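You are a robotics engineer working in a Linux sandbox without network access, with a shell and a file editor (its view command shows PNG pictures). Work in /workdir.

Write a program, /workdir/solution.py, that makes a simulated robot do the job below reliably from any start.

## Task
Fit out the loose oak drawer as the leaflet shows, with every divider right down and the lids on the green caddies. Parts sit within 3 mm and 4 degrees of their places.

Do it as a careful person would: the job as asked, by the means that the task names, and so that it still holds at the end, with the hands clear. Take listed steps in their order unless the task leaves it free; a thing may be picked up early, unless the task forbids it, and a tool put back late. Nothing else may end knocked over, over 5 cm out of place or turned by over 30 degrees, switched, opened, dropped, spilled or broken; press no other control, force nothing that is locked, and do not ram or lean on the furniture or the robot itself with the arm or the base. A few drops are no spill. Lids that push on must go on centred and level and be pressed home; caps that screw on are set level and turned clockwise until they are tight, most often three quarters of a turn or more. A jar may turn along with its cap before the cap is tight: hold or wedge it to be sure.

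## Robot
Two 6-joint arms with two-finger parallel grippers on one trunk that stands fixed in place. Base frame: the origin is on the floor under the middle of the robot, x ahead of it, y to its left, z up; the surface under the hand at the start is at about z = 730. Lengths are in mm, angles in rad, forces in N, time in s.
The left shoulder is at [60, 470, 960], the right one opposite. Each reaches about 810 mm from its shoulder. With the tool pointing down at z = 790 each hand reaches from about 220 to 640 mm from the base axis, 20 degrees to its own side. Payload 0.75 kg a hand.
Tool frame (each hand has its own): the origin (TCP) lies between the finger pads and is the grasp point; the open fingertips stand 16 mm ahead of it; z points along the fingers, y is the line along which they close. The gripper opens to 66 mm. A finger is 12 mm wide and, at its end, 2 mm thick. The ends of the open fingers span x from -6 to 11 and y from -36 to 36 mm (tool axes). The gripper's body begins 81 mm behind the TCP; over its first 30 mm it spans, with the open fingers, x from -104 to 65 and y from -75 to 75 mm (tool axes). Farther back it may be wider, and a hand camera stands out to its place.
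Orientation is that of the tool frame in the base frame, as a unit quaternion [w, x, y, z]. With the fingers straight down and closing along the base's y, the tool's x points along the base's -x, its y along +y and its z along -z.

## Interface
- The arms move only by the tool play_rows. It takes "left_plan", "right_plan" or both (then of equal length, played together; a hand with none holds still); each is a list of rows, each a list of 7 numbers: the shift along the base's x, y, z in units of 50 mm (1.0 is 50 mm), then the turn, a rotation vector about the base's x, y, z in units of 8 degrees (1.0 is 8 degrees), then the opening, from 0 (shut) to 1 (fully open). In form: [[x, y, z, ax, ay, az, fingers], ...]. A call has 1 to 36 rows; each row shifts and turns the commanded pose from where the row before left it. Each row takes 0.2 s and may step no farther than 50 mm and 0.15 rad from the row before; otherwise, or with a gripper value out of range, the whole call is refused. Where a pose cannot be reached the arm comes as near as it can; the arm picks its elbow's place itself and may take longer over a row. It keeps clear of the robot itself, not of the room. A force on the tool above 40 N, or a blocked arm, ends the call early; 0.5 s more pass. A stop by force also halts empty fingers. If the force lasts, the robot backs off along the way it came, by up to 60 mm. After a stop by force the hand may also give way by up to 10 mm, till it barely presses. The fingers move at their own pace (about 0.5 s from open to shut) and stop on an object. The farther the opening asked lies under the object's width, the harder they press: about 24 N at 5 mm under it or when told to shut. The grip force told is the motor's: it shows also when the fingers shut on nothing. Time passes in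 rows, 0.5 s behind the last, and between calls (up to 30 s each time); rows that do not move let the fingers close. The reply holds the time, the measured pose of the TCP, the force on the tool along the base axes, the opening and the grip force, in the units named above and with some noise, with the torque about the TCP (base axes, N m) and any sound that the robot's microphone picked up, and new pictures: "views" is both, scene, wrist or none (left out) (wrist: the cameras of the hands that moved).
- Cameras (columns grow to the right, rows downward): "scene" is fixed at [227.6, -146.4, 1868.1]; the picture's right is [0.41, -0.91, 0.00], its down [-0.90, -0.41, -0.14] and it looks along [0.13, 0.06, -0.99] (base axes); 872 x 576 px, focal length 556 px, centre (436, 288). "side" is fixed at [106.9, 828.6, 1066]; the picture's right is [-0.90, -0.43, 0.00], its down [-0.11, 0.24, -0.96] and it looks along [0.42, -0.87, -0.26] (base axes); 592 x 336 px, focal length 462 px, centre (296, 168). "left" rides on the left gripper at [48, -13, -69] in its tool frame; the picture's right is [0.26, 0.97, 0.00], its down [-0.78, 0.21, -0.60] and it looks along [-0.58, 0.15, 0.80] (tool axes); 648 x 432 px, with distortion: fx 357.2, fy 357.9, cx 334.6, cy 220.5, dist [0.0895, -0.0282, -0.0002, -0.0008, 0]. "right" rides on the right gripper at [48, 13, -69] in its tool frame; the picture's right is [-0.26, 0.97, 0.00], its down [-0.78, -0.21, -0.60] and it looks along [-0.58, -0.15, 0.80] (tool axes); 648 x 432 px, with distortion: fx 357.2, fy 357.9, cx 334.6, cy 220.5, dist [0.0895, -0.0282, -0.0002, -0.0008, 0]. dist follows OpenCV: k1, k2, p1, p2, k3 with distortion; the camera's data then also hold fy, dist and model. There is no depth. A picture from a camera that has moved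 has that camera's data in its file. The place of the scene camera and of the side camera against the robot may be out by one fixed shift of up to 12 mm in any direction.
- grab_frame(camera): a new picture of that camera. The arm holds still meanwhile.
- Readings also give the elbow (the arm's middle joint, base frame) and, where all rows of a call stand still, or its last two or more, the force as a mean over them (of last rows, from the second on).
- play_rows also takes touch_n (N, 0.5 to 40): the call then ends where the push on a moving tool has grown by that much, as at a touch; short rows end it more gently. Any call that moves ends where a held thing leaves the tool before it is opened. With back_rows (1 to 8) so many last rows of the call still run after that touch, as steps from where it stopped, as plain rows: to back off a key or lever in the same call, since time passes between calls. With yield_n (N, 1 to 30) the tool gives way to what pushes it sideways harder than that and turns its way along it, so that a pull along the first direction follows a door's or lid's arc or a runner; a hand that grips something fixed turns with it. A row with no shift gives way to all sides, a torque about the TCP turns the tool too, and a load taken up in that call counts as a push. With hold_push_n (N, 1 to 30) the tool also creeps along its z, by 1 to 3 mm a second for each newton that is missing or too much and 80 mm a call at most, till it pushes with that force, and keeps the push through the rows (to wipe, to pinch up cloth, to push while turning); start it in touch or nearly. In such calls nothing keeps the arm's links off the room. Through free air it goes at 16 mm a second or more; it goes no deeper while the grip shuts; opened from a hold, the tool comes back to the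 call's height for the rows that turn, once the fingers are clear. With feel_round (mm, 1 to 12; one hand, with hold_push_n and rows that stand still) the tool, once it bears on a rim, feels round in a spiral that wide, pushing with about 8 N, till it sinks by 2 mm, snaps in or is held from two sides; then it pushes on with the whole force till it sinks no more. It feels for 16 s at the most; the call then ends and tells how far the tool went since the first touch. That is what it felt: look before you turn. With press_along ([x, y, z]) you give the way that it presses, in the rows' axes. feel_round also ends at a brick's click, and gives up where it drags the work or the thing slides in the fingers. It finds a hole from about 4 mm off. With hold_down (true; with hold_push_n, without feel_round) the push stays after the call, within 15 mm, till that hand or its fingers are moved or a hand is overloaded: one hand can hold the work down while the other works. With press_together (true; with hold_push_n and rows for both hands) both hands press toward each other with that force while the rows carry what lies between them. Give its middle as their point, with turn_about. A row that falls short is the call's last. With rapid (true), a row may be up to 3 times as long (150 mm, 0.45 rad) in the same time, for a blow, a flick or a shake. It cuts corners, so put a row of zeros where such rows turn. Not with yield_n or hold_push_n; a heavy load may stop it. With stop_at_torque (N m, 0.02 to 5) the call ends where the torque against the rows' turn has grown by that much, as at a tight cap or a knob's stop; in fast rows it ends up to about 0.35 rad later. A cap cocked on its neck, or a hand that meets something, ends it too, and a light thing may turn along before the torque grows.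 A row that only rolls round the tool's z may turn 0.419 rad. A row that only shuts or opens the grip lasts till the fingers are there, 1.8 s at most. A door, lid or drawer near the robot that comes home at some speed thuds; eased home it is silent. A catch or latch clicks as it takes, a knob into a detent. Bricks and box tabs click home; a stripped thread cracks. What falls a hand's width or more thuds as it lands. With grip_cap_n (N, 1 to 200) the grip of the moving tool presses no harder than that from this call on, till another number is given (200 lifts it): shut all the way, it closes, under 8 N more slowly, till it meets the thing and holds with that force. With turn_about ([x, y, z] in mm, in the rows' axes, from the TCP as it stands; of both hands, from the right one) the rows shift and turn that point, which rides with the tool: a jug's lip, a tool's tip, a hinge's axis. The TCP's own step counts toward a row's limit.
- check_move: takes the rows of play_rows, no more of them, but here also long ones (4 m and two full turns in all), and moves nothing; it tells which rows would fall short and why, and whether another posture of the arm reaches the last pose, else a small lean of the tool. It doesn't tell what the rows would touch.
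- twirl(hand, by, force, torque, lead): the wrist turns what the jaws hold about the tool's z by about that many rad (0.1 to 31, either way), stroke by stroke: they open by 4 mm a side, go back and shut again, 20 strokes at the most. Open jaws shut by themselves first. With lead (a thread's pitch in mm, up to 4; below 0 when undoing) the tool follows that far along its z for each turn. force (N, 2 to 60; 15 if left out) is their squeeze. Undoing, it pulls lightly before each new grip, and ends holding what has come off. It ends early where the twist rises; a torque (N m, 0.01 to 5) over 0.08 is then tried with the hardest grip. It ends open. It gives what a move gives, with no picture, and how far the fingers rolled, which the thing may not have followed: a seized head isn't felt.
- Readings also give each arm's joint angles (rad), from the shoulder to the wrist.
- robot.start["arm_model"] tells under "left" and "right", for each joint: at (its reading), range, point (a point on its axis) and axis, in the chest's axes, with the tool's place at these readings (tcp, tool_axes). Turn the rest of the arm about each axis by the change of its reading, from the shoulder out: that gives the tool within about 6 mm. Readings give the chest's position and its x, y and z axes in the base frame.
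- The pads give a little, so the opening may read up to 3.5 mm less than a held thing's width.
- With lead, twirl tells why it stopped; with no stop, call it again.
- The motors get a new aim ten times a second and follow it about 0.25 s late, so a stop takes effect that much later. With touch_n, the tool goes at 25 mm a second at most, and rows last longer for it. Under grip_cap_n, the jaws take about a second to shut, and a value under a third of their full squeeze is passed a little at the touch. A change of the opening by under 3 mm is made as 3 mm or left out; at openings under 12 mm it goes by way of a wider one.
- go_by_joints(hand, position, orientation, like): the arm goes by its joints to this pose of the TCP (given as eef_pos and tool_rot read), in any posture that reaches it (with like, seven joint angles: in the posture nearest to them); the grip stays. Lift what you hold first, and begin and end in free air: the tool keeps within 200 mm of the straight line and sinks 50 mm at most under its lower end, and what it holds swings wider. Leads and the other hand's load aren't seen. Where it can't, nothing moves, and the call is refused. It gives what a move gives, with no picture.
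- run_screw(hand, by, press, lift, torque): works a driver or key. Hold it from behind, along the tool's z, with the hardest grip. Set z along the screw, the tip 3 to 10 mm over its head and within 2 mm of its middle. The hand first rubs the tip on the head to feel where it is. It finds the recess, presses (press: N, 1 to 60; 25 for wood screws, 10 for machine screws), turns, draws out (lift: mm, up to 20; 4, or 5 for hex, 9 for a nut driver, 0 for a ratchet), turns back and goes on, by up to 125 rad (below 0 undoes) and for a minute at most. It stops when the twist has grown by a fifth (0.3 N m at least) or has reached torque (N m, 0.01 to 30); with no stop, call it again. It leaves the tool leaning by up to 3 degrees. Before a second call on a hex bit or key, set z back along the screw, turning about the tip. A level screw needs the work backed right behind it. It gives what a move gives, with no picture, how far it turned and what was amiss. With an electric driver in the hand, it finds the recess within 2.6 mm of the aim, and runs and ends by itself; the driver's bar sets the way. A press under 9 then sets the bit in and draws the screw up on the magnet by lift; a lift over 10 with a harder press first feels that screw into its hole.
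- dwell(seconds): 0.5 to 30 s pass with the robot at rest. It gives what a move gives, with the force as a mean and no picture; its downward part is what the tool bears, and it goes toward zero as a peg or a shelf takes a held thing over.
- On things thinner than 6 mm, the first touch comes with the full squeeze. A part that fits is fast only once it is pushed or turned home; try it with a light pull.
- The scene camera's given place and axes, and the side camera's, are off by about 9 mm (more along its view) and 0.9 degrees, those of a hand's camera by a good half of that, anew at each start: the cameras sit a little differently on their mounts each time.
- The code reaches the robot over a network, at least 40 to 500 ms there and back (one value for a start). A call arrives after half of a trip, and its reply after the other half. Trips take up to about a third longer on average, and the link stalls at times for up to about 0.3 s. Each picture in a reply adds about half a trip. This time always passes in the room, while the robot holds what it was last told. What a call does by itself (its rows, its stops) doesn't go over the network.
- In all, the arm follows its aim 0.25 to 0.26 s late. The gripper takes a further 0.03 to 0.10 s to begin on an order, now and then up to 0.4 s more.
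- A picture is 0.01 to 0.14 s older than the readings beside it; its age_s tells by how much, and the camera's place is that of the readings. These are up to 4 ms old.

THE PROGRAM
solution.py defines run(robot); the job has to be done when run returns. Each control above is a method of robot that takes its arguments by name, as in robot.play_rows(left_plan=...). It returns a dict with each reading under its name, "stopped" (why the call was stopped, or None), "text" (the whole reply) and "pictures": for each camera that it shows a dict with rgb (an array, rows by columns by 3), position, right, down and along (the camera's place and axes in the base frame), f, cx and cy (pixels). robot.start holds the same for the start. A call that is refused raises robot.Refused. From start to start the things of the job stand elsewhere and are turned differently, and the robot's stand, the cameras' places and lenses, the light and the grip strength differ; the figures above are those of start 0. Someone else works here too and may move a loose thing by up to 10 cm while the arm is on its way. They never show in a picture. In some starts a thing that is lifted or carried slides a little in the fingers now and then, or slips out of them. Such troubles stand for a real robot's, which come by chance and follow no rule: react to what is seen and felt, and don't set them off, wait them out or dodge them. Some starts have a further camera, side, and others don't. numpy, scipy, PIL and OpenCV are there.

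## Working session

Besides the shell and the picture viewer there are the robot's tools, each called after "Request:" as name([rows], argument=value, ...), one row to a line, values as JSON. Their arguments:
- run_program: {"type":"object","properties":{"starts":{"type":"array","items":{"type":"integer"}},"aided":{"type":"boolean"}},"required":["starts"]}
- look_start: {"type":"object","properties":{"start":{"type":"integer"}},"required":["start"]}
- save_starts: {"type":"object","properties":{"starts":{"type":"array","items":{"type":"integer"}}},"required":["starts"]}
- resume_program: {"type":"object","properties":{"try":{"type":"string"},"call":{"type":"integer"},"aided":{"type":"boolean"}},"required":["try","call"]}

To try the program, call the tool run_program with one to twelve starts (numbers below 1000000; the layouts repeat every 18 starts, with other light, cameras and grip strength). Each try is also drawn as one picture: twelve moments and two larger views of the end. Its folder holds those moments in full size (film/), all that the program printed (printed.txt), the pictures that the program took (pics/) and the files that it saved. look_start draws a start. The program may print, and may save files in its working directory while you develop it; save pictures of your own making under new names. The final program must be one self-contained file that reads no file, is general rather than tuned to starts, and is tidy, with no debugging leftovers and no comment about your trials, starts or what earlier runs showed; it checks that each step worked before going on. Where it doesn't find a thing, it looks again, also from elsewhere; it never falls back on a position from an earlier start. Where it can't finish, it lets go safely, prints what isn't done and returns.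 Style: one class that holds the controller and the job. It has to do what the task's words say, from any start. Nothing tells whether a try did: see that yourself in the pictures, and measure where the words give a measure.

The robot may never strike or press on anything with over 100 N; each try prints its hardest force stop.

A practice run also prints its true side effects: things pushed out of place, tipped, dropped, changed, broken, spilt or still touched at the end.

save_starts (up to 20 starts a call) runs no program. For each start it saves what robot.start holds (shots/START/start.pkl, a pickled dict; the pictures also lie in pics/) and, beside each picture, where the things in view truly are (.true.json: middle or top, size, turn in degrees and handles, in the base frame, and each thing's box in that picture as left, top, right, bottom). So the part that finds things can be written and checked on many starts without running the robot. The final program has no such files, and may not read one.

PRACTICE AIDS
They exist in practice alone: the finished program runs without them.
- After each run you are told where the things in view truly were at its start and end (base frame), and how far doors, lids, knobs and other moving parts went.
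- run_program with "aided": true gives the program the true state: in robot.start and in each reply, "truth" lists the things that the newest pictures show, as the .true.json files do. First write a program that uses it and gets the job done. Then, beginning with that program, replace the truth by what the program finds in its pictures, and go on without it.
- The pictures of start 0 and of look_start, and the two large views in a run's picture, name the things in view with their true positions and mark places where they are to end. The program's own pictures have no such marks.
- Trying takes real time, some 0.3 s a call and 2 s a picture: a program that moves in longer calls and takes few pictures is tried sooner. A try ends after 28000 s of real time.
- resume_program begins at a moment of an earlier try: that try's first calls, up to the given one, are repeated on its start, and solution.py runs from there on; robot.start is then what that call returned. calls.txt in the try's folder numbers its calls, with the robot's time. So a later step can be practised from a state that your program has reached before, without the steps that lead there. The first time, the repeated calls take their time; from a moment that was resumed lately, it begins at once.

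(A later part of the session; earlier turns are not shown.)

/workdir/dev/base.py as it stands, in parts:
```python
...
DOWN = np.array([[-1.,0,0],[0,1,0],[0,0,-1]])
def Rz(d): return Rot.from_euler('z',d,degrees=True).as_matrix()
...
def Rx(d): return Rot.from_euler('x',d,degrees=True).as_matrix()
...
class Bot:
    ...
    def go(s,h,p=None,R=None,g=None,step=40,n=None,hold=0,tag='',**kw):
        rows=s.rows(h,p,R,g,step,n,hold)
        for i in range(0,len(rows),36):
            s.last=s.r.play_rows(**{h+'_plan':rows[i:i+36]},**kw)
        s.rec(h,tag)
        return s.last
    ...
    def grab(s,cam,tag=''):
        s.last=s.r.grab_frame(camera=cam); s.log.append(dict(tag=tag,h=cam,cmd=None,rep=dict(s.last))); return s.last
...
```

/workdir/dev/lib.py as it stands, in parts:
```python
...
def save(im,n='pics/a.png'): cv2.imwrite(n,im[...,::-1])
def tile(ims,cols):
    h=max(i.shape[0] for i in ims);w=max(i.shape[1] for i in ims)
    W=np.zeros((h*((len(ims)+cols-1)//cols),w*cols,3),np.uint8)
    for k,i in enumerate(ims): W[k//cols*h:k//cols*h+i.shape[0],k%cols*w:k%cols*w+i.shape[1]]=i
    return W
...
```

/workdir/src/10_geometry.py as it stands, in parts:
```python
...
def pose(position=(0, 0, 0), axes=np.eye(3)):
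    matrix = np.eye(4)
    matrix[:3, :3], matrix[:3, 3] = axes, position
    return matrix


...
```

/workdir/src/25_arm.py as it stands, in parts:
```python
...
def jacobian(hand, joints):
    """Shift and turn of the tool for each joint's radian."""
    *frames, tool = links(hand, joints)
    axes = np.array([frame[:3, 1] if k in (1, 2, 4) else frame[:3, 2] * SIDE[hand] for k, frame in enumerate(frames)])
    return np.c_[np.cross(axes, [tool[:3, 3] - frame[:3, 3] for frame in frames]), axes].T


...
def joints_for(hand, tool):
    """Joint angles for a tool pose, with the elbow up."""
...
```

```bash
cd /workdir && cat >> dev/lib.py <<'E'
def plot(series,w=600,h=300,title=''):
    im=np.full((h,w,3),255,np.uint8); allx=np.concatenate([s[0] for s in series]); ally=np.concatenate([s[1] for s in series])
    x0,x1,y0,y1=allx.min(),allx.max()+1e-9,ally.min(),ally.max()+1e-9
    cols=[(200,0,0),(0,130,0),(0,0,220),(200,130,0),(150,0,150),(0,150,150),(0,0,0)]
    for k,(x,y) in enumerate(series):
        p=np.c_[40+(np.array(x)-x0)/(x1-x0)*(w-50),h-20-(np.array(y)-y0)/(y1-y0)*(h-40)].astype(np.int32)
        cv2.polylines(im,[p],False,cols[k%7],1,cv2.LINE_AA)
        for u in p: cv2.circle(im,tuple(u),2,cols[k%7],-1)
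    if y0<0<y1: y=int(h-20+y0/(y1-y0)*(h-40)); cv2.line(im,(40,y),(w,y),(180,180,180))
    for t,u in (('%.1f'%y1,(0,25)),('%.1f'%y0,(0,h-20)),('%.1f'%x0,(40,h-4)),('%.1f'%x1,(w-50,h-4)),(title,(100,14))): cv2.putText(im,t,u,0,.42,(0,0,0))
    return im
E
cat > dev/t15.py <<'E'
exec(open('dev/lib.py').read())
ims=[]
for run in ('006_start2','006_start14'):
  L=pickle.load(open(f'runs/{run}/log.pkl','rb'))
  for j in range(6):
    E=[e for e in L if e['tag']=='j%d'%j]; h='right'
    qc=np.array([joints_for(h,pose(e['cmd'][0],e['cmd'][1])) for e in E]); q=np.array([np.delete(e['rep'][h+'_joint angles'],2) for e in E])
    ims.append(plot([(np.arange(len(E)),(q[:,k]-qc[0,k])*1e3) for k in range(6)]+[(np.arange(len(E)),(qc[:,j]-qc[0,j])*1e3)],title=run+' joint %d (r g b o m c; black cmd)'%j))
save(tile(ims,3))
E
python3 dev/t15.py
```

```text
(no output)
```

View /workdir/pics/a.png

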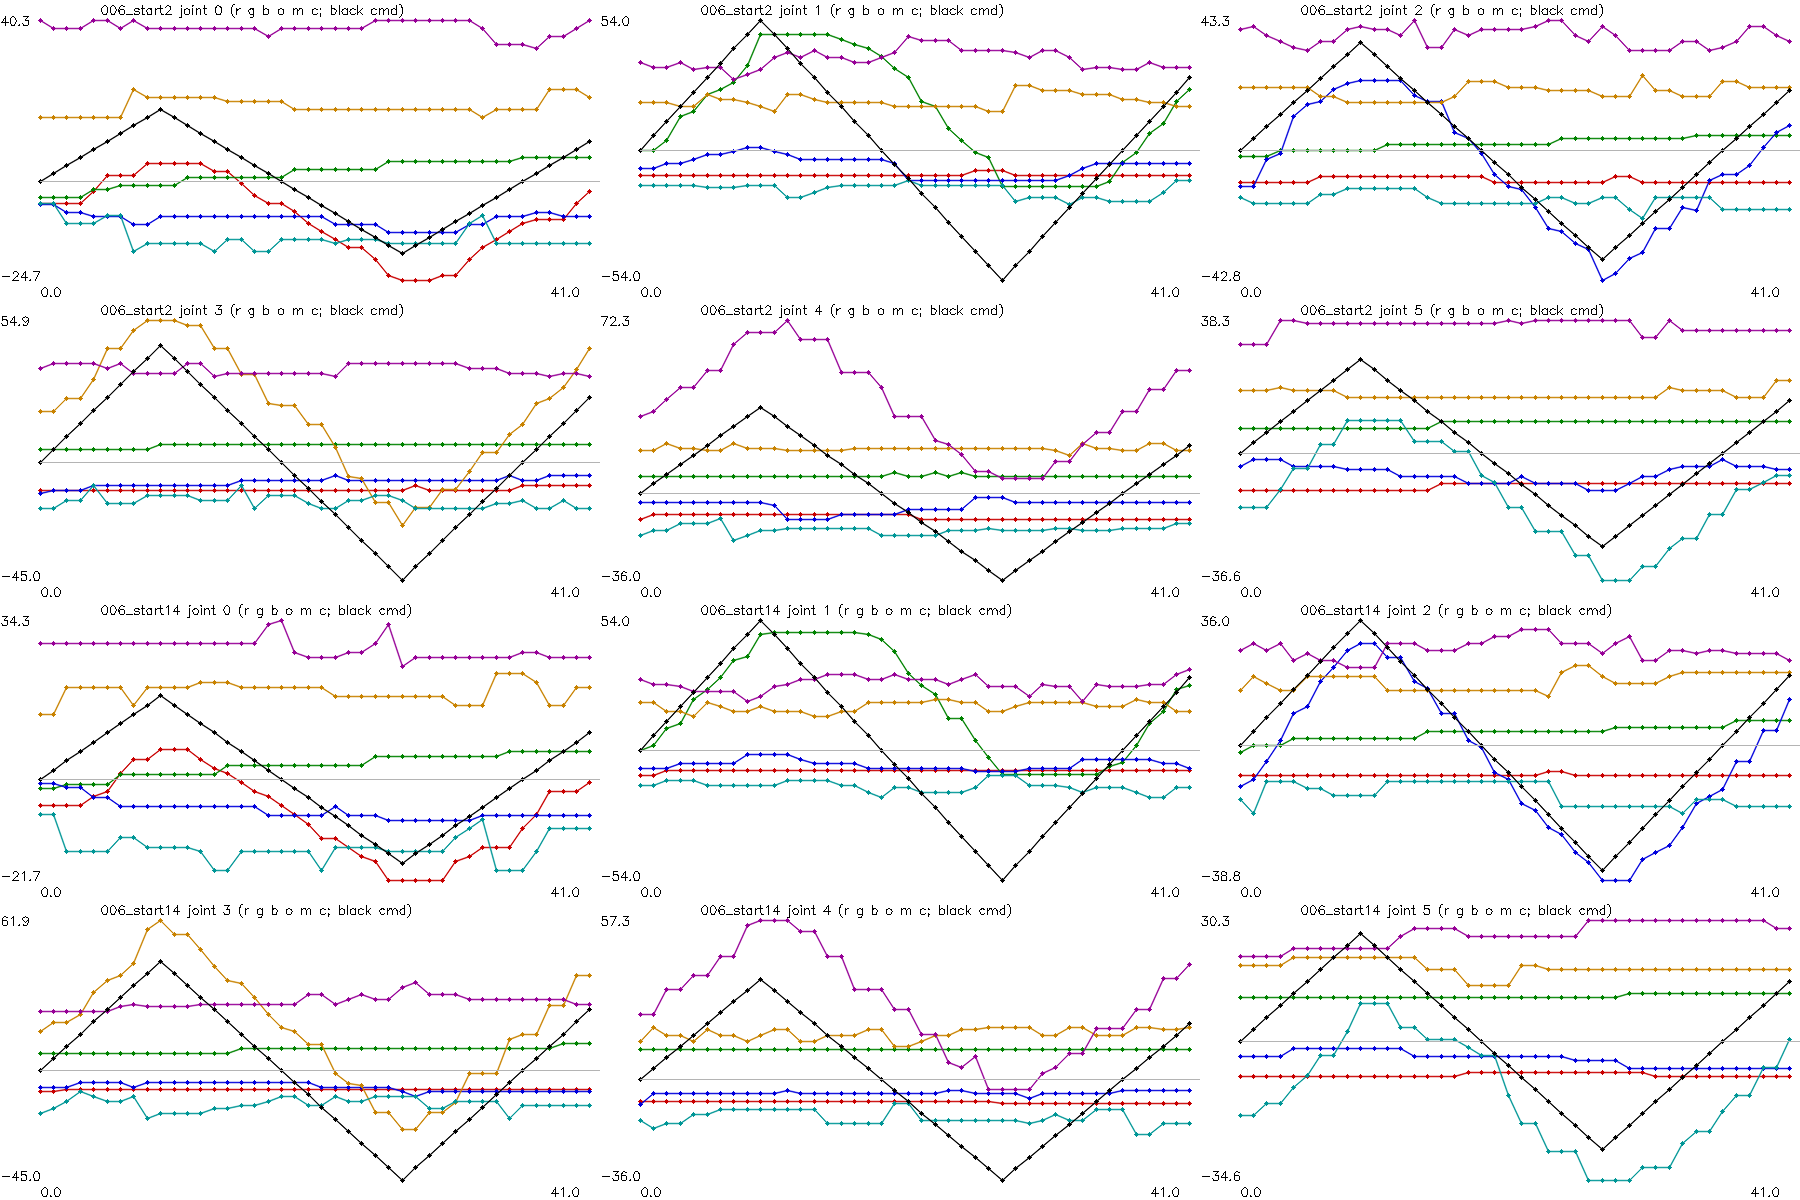

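```bash
cd /workdir
cat > dev/t16.py <<'E'
exec(open('dev/lib.py').read())
for run in ('006_start2','006_start14'):
  L=pickle.load(open(f'runs/{run}/log.pkl','rb'))
  for j in range(6):
    E=[e for e in L if e['tag']=='j%d'%j]; h='right'
    qc=np.array([joints_for(h,pose(e['cmd'][0],e['cmd'][1])) for e in E]); q=np.array([np.delete(e['rep'][h+'_joint angles'],2) for e in E])
    tau=np.array([jacobian(h,x).T@np.r_[np.array(e['rep'][h+'_wrist_force'])/1000,e['rep'][h+'_wrist_torque']] for x,e in zip(q,E)])
    lag=(q-qc)[:,j]; a=np.polyfit(lag,tau[:,j],1)
    print(run,j,'K %.1f'%a[0],'zero at %.1f'%(-a[1]/a[0]*1e3),'tau range',np.percentile(tau[:,j],[10,90]),'lag',np.percentile(lag*1e3,[10,90]),'corr %.2f'%np.corrcoef(lag,tau[:,j])[0,1])
r=L[0]['rep']
for h in SIDE: print([ (j['range']) for j in r['arm_model'][h]['joints']] if 'joints' in r['arm_model'][h] else r['arm_model'][h])
print({k:v for k,v in r['pictures']['left'].items() if k!='rgb'})
print([k for k in r])
E
python3 dev/t16.py
```

```text
006_start2 0 K 75.7 zero at -11.4 tau range [-0.53  0.64] lag [-13.55  -5.65] corr 0.51
006_start2 1 K 41.7 zero at 5.6 tau range [-1.46  1.67] lag [-7.93 39.97] corr 0.75
006_start2 2 K 253.9 zero at -7.7 tau range [-2.24  2.91] lag [-11.79  -0.79] corr 0.56
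006_start2 3 K 14.1 zero at 18.1 tau range [-0.15  0.15] lag [13.86 24.76] corr 0.59
006_start2 4 K 61.2 zero at 34.8 tau range [-0.92  0.99] lag [30.3 44.3] corr 0.46
006_start2 5 K 1.7 zero at -18.1 tau range [-0.02  0.04] lag [-18.55  -5.55] corr 0.36
006_start14 0 K 27.3 zero at -16.2 tau range [-0.26  0.72] lag [-11.65  -4.75] corr 0.18
006_start14 1 K 51.8 zero at 11.7 tau range [-1.26  2.  ] lag [-5.03 45.87] corr 0.86
006_start14 2 K 320.9 zero at -7.6 tau range [-1.84  3.1 ] lag [-12.69  -1.79] corr 0.75
006_start14 3 K 4.2 zero at 11.9 tau range [-0.13  0.15] lag [ 9.86 20.86] corr 0.15
006_start14 4 K 94.4 zero at 25.3 tau range [-0.79  0.71] lag [19.4 32.3] corr 0.74
006_start14 5 K 3.3 zero at -16.3 tau range [-0.03  0.04] lag [-21.55  -6.65] corr 0.71
{'at': [0.89221, 0.23265, 0.0, 1.45944, -0.00017, 1.46346, 0.89134], 'range': [[-3.05433, 3.05433], [-1.81514, 1.22173], [0.0, 0.0], [0.03491, 3.10669], [-3.05433, 3.05433], [-1.8326, 2.19911], [-3.05433, 3.05433]], 'point': [[60.0, 470.0, -48.0], [60.0, 470.0, 0.0], [60.0, 470.0, 0.0], [139.8, 371.1, 278.2], [264.4, 216.5, 254.0], [326.7, 139.2, 241.9], [325.8, 140.4, 137.2]], 'axis': [[0.0, 0.0, -1.0], [0.7785, 0.6277, 0.0], [0.0, 0.0, 0.0], [0.7785, 0.6277, 0.0], [-0.623, 0.7728, 0.121], [0.7785, 0.6276, 0.0002], [0.0086, -0.0109, 0.9999]], 'slides': [False, False, False, False, False, False, False], 'tcp': [325.0, 141.4, 42.2], 'tool_axes': [[-1.0, 0.0001, 0.0078], [0.0002, 0.9999, 0.0109], [-0.0078, 0.0109, -0.9999]]}
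{'at': [0.89308, 0.22078, 0.0, 1.40028, -0.00017, 1.53083, 0.89029], 'range': [[-3.05433, 3.05433], [-1.81514, 1.22173], [0.0, 0.0], [0.03491, 3.10669], [-3.05433, 3.05433], [-1.8326, 2.19911], [-3.05433, 3.05433]], 'point': [[60.0, -470.0, -48.1], [60.0, -470.0, 0.0], [60.0, -470.0, 0.0], [137.6, -373.5, 279.7], [262.9, -217.9, 269.6], [325.5, -140.1, 264.6], [324.9, -141.0, 159.8]], 'axis': [[0.0, 0.0, 1.0], [-0.779, 0.6271, 0.0], [0.0, 0.0, 0.0], [-0.779, 0.6271, 0.0], [0.6263, 0.778, -0.0503], [-0.779, 0.6271, -0.0001], [-0.0064, -0.0081, -0.9999]], 'slides': [False, False, False, False, False, False, False], 'tcp': [324.3, -141.8, 64.8], 'tool_axes': [[-1.0, -0.002, 0.0056], [-0.002, 1.0, -0.0081], [-0.0056, -0.0081, -1.0]]}
{'position': array([ 277.1,  128. , 1071.1]), 'right': array([-0.26,  0.97,  0.01]), 'down': array([0.78, 0.2 , 0.59]), 'along': array([ 0.57,  0.16, -0.81]), 'f': 357.2, 'cx': 334.6, 'cy': 220.5, 'fy': 357.9, 'dist': array([ 0.09, -0.03, -0.  , -0.  ,  0.  ]), 'model': 'radial', 'age_s': 0.032}
['stopped', 'text', 'time', 'left_eef_pos', 'left_tool_rot', 'left_wrist_force', 'left_wrist_torque', 'left_gripper_width', 'left_grasp_force', 'left_joint angles', 'left_elbow', 'right_eef_pos', 'right_tool_rot', 'right_wrist_force', 'right_wrist_torque', 'right_gripper_width', 'right_grasp_force', 'right_joint angles', 'right_elbow', 'chest position', 'chest axes', 'truth', 'pictures', 'arm_model']
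```

```bash
cd /workdir && cat > dev/e6.py <<'E'
def run(robot):
    b=Bot(robot); h='right'
    import sys; sys.stdout=open('out.txt','w')
    D=[t for t in robot.start['truth'] if 'oak drawer' in t['name']][0]['centre']
    b.go('left',[250,480,1050],DOWN)
    for R in (Rz(0)@DOWN,Rx(25)@Rz(90)@DOWN):
        P=np.array([D[0]-20,D[1]-70,850.])
        b.go(h,P,R,g=0,hold=2,tag='a')
        for z in (800,790,780,775,770,765,760,755,750,745,740,735):
            P[2]=z; b.go(h,P,R,step=8,tag='down')
        for ax in range(2):
            for s in [3]*4+[-3]*8+[3]*4:
                P[ax]+=s; b.go(h,P,R,tag='ax%d'%ax)
        for s in [1]*4+[-1]*8+[1]*4:
            R=Rz(s)@R; b.go(h,P,R,tag='yaw')
        for z in (740,745,750,755,760,765,770,775,780,790,850):
            P[2]=z; b.go(h,P,R,step=8,tag='up')
    # hand to hand
    for tilt in (30,45):
      RL=Rx(-tilt)@Rz(90)@DOWN; RR=Rx(tilt)@Rz(-90)@DOWN
      for flip in (0,180):
        RL_=RL@Rz(flip); RR_=RR@Rz(flip)
        if flip==180: RL_=RL@Rz(-179); RR_=RR@Rz(179)
        b.go('right',[380,-160,950],Rx(tilt)@DOWN,g=.3); b.go('left',[380,160,950],Rx(-tilt)@DOWN,g=.3)
        b.go('right',[380,-160,950],RR_,g=.3); b.go('left',[380,160,950],RL_,g=.3)
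        b.go('left',[380,20,950],RL_,tag='meet')
        for y in (-120,-90,-70,-50,-35,-20):
            rows=Bot.rows(type('x',(),dict(cmd=dict(b.cmd)))(),'right',[380,y,950],RR_)
            t=robot.check_move(right_plan=rows)['text']; print(tilt,flip,y,t)
            if 'short' in t and 'No row' not in t and 'no row' not in t: break
            b.go('right',[380,y,950],RR_,tag='meet')
        b.grab('scene')
        b.go('right',[380,-160,950],RR_); b.go('left',[380,160,950],RL_)
    b.save(); sys.stdout.flush()
E
cat dev/base.py dev/e6.py > solution.py
```

```text
(no output)
```

Request:
run_program(starts=[0], aided=true)

```text
start 0: the program ran to its end; ended at 260 s after 225 calls; force stops 1, the hardest at 43 N; side effects: none; picture: runs/007_start0/film.png
truly, at the start (base frame, mm): lane divider middle [467.0, 275.0, 759.0], turned 0.0 degrees; one-slot divider middle [498.0, 128.0, 755.0], turned -174.0 degrees; lane divider middle [467.0, 220.0, 759.0], turned 0.0 degrees; long walnut divider middle [545.0, 362.0, 755.0], turned -150.0 degrees; short walnut divider middle [580.0, -315.0, 759.0], turned 0.0 degrees; short walnut divider middle [605.0, -461.0, 755.0], turned -97.0 degrees; painted caddy middle [355.0, -452.0, 768.0], turned -87.0 degrees; walnut caddy middle [352.0, -531.0, 768.0], turned 116.0 degrees; walnut caddy middle [421.0, -309.0, 768.0], turned 156.0 degrees; painted caddy middle [324.0, -367.0, 768.0], turned -99.0 degrees; caddy lid middle [430.0, -498.0, 754.0], turned -90.0 degrees; caddy lid middle [545.0, -475.0, 754.0], turned -82.0 degrees; loose oak drawer middle [470.0, -75.0, 789.0], turned 180.0 degrees; drawer kit board middle [475.0, -90.0, 741.0], turned -90.0 degrees
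truly, at the end (base frame, mm): lane divider middle [468.0, 275.0, 759.0], turned 0.0 degrees; one-slot divider middle [498.0, 128.0, 755.0], turned -174.0 degrees; lane divider middle [468.0, 220.0, 759.0], turned 0.0 degrees; long walnut divider middle [545.0, 362.0, 755.0], turned -150.0 degrees; short walnut divider middle [580.0, -315.0, 759.0], turned 0.0 degrees; short walnut divider middle [605.0, -461.0, 755.0], turned -97.0 degrees; painted caddy middle [355.0, -452.0, 768.0], turned -87.0 degrees; walnut caddy middle [352.0, -531.0, 768.0], turned 116.0 degrees; walnut caddy middle [421.0, -309.0, 768.0], turned 156.0 degrees; painted caddy middle [324.0, -367.0, 768.0], turned -99.0 degrees; caddy lid middle [430.0, -498.0, 754.0], turned -90.0 degrees; caddy lid middle [545.0, -475.0, 754.0], turned -82.0 degrees; loose oak drawer middle [470.0, -74.0, 789.0], turned -180.0 degrees; drawer kit board middle [475.0, -90.0, 741.0], turned -90.0 degrees; electric cross screwdriver middle [729.0, -317.0, 889.0], turned -90.0 degrees; way bar (green end pushed in: it drives in; red: o middle [724.0, -317.0, 838.0], slid to 5.0 (shut -5.0, open 5.0)
truly, parts that move: way bar (green end pushed in: it drives in; red: o slides from -5 (shut) to 5 (open) mm: 5 at the start, 5 to 5 on the way, 5 at the end; electric cross screwdriver shaft turns from 0 (shut) to 360 (open) degrees: 0 at the start, 0 to 0 on the way, 0 at the end
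```

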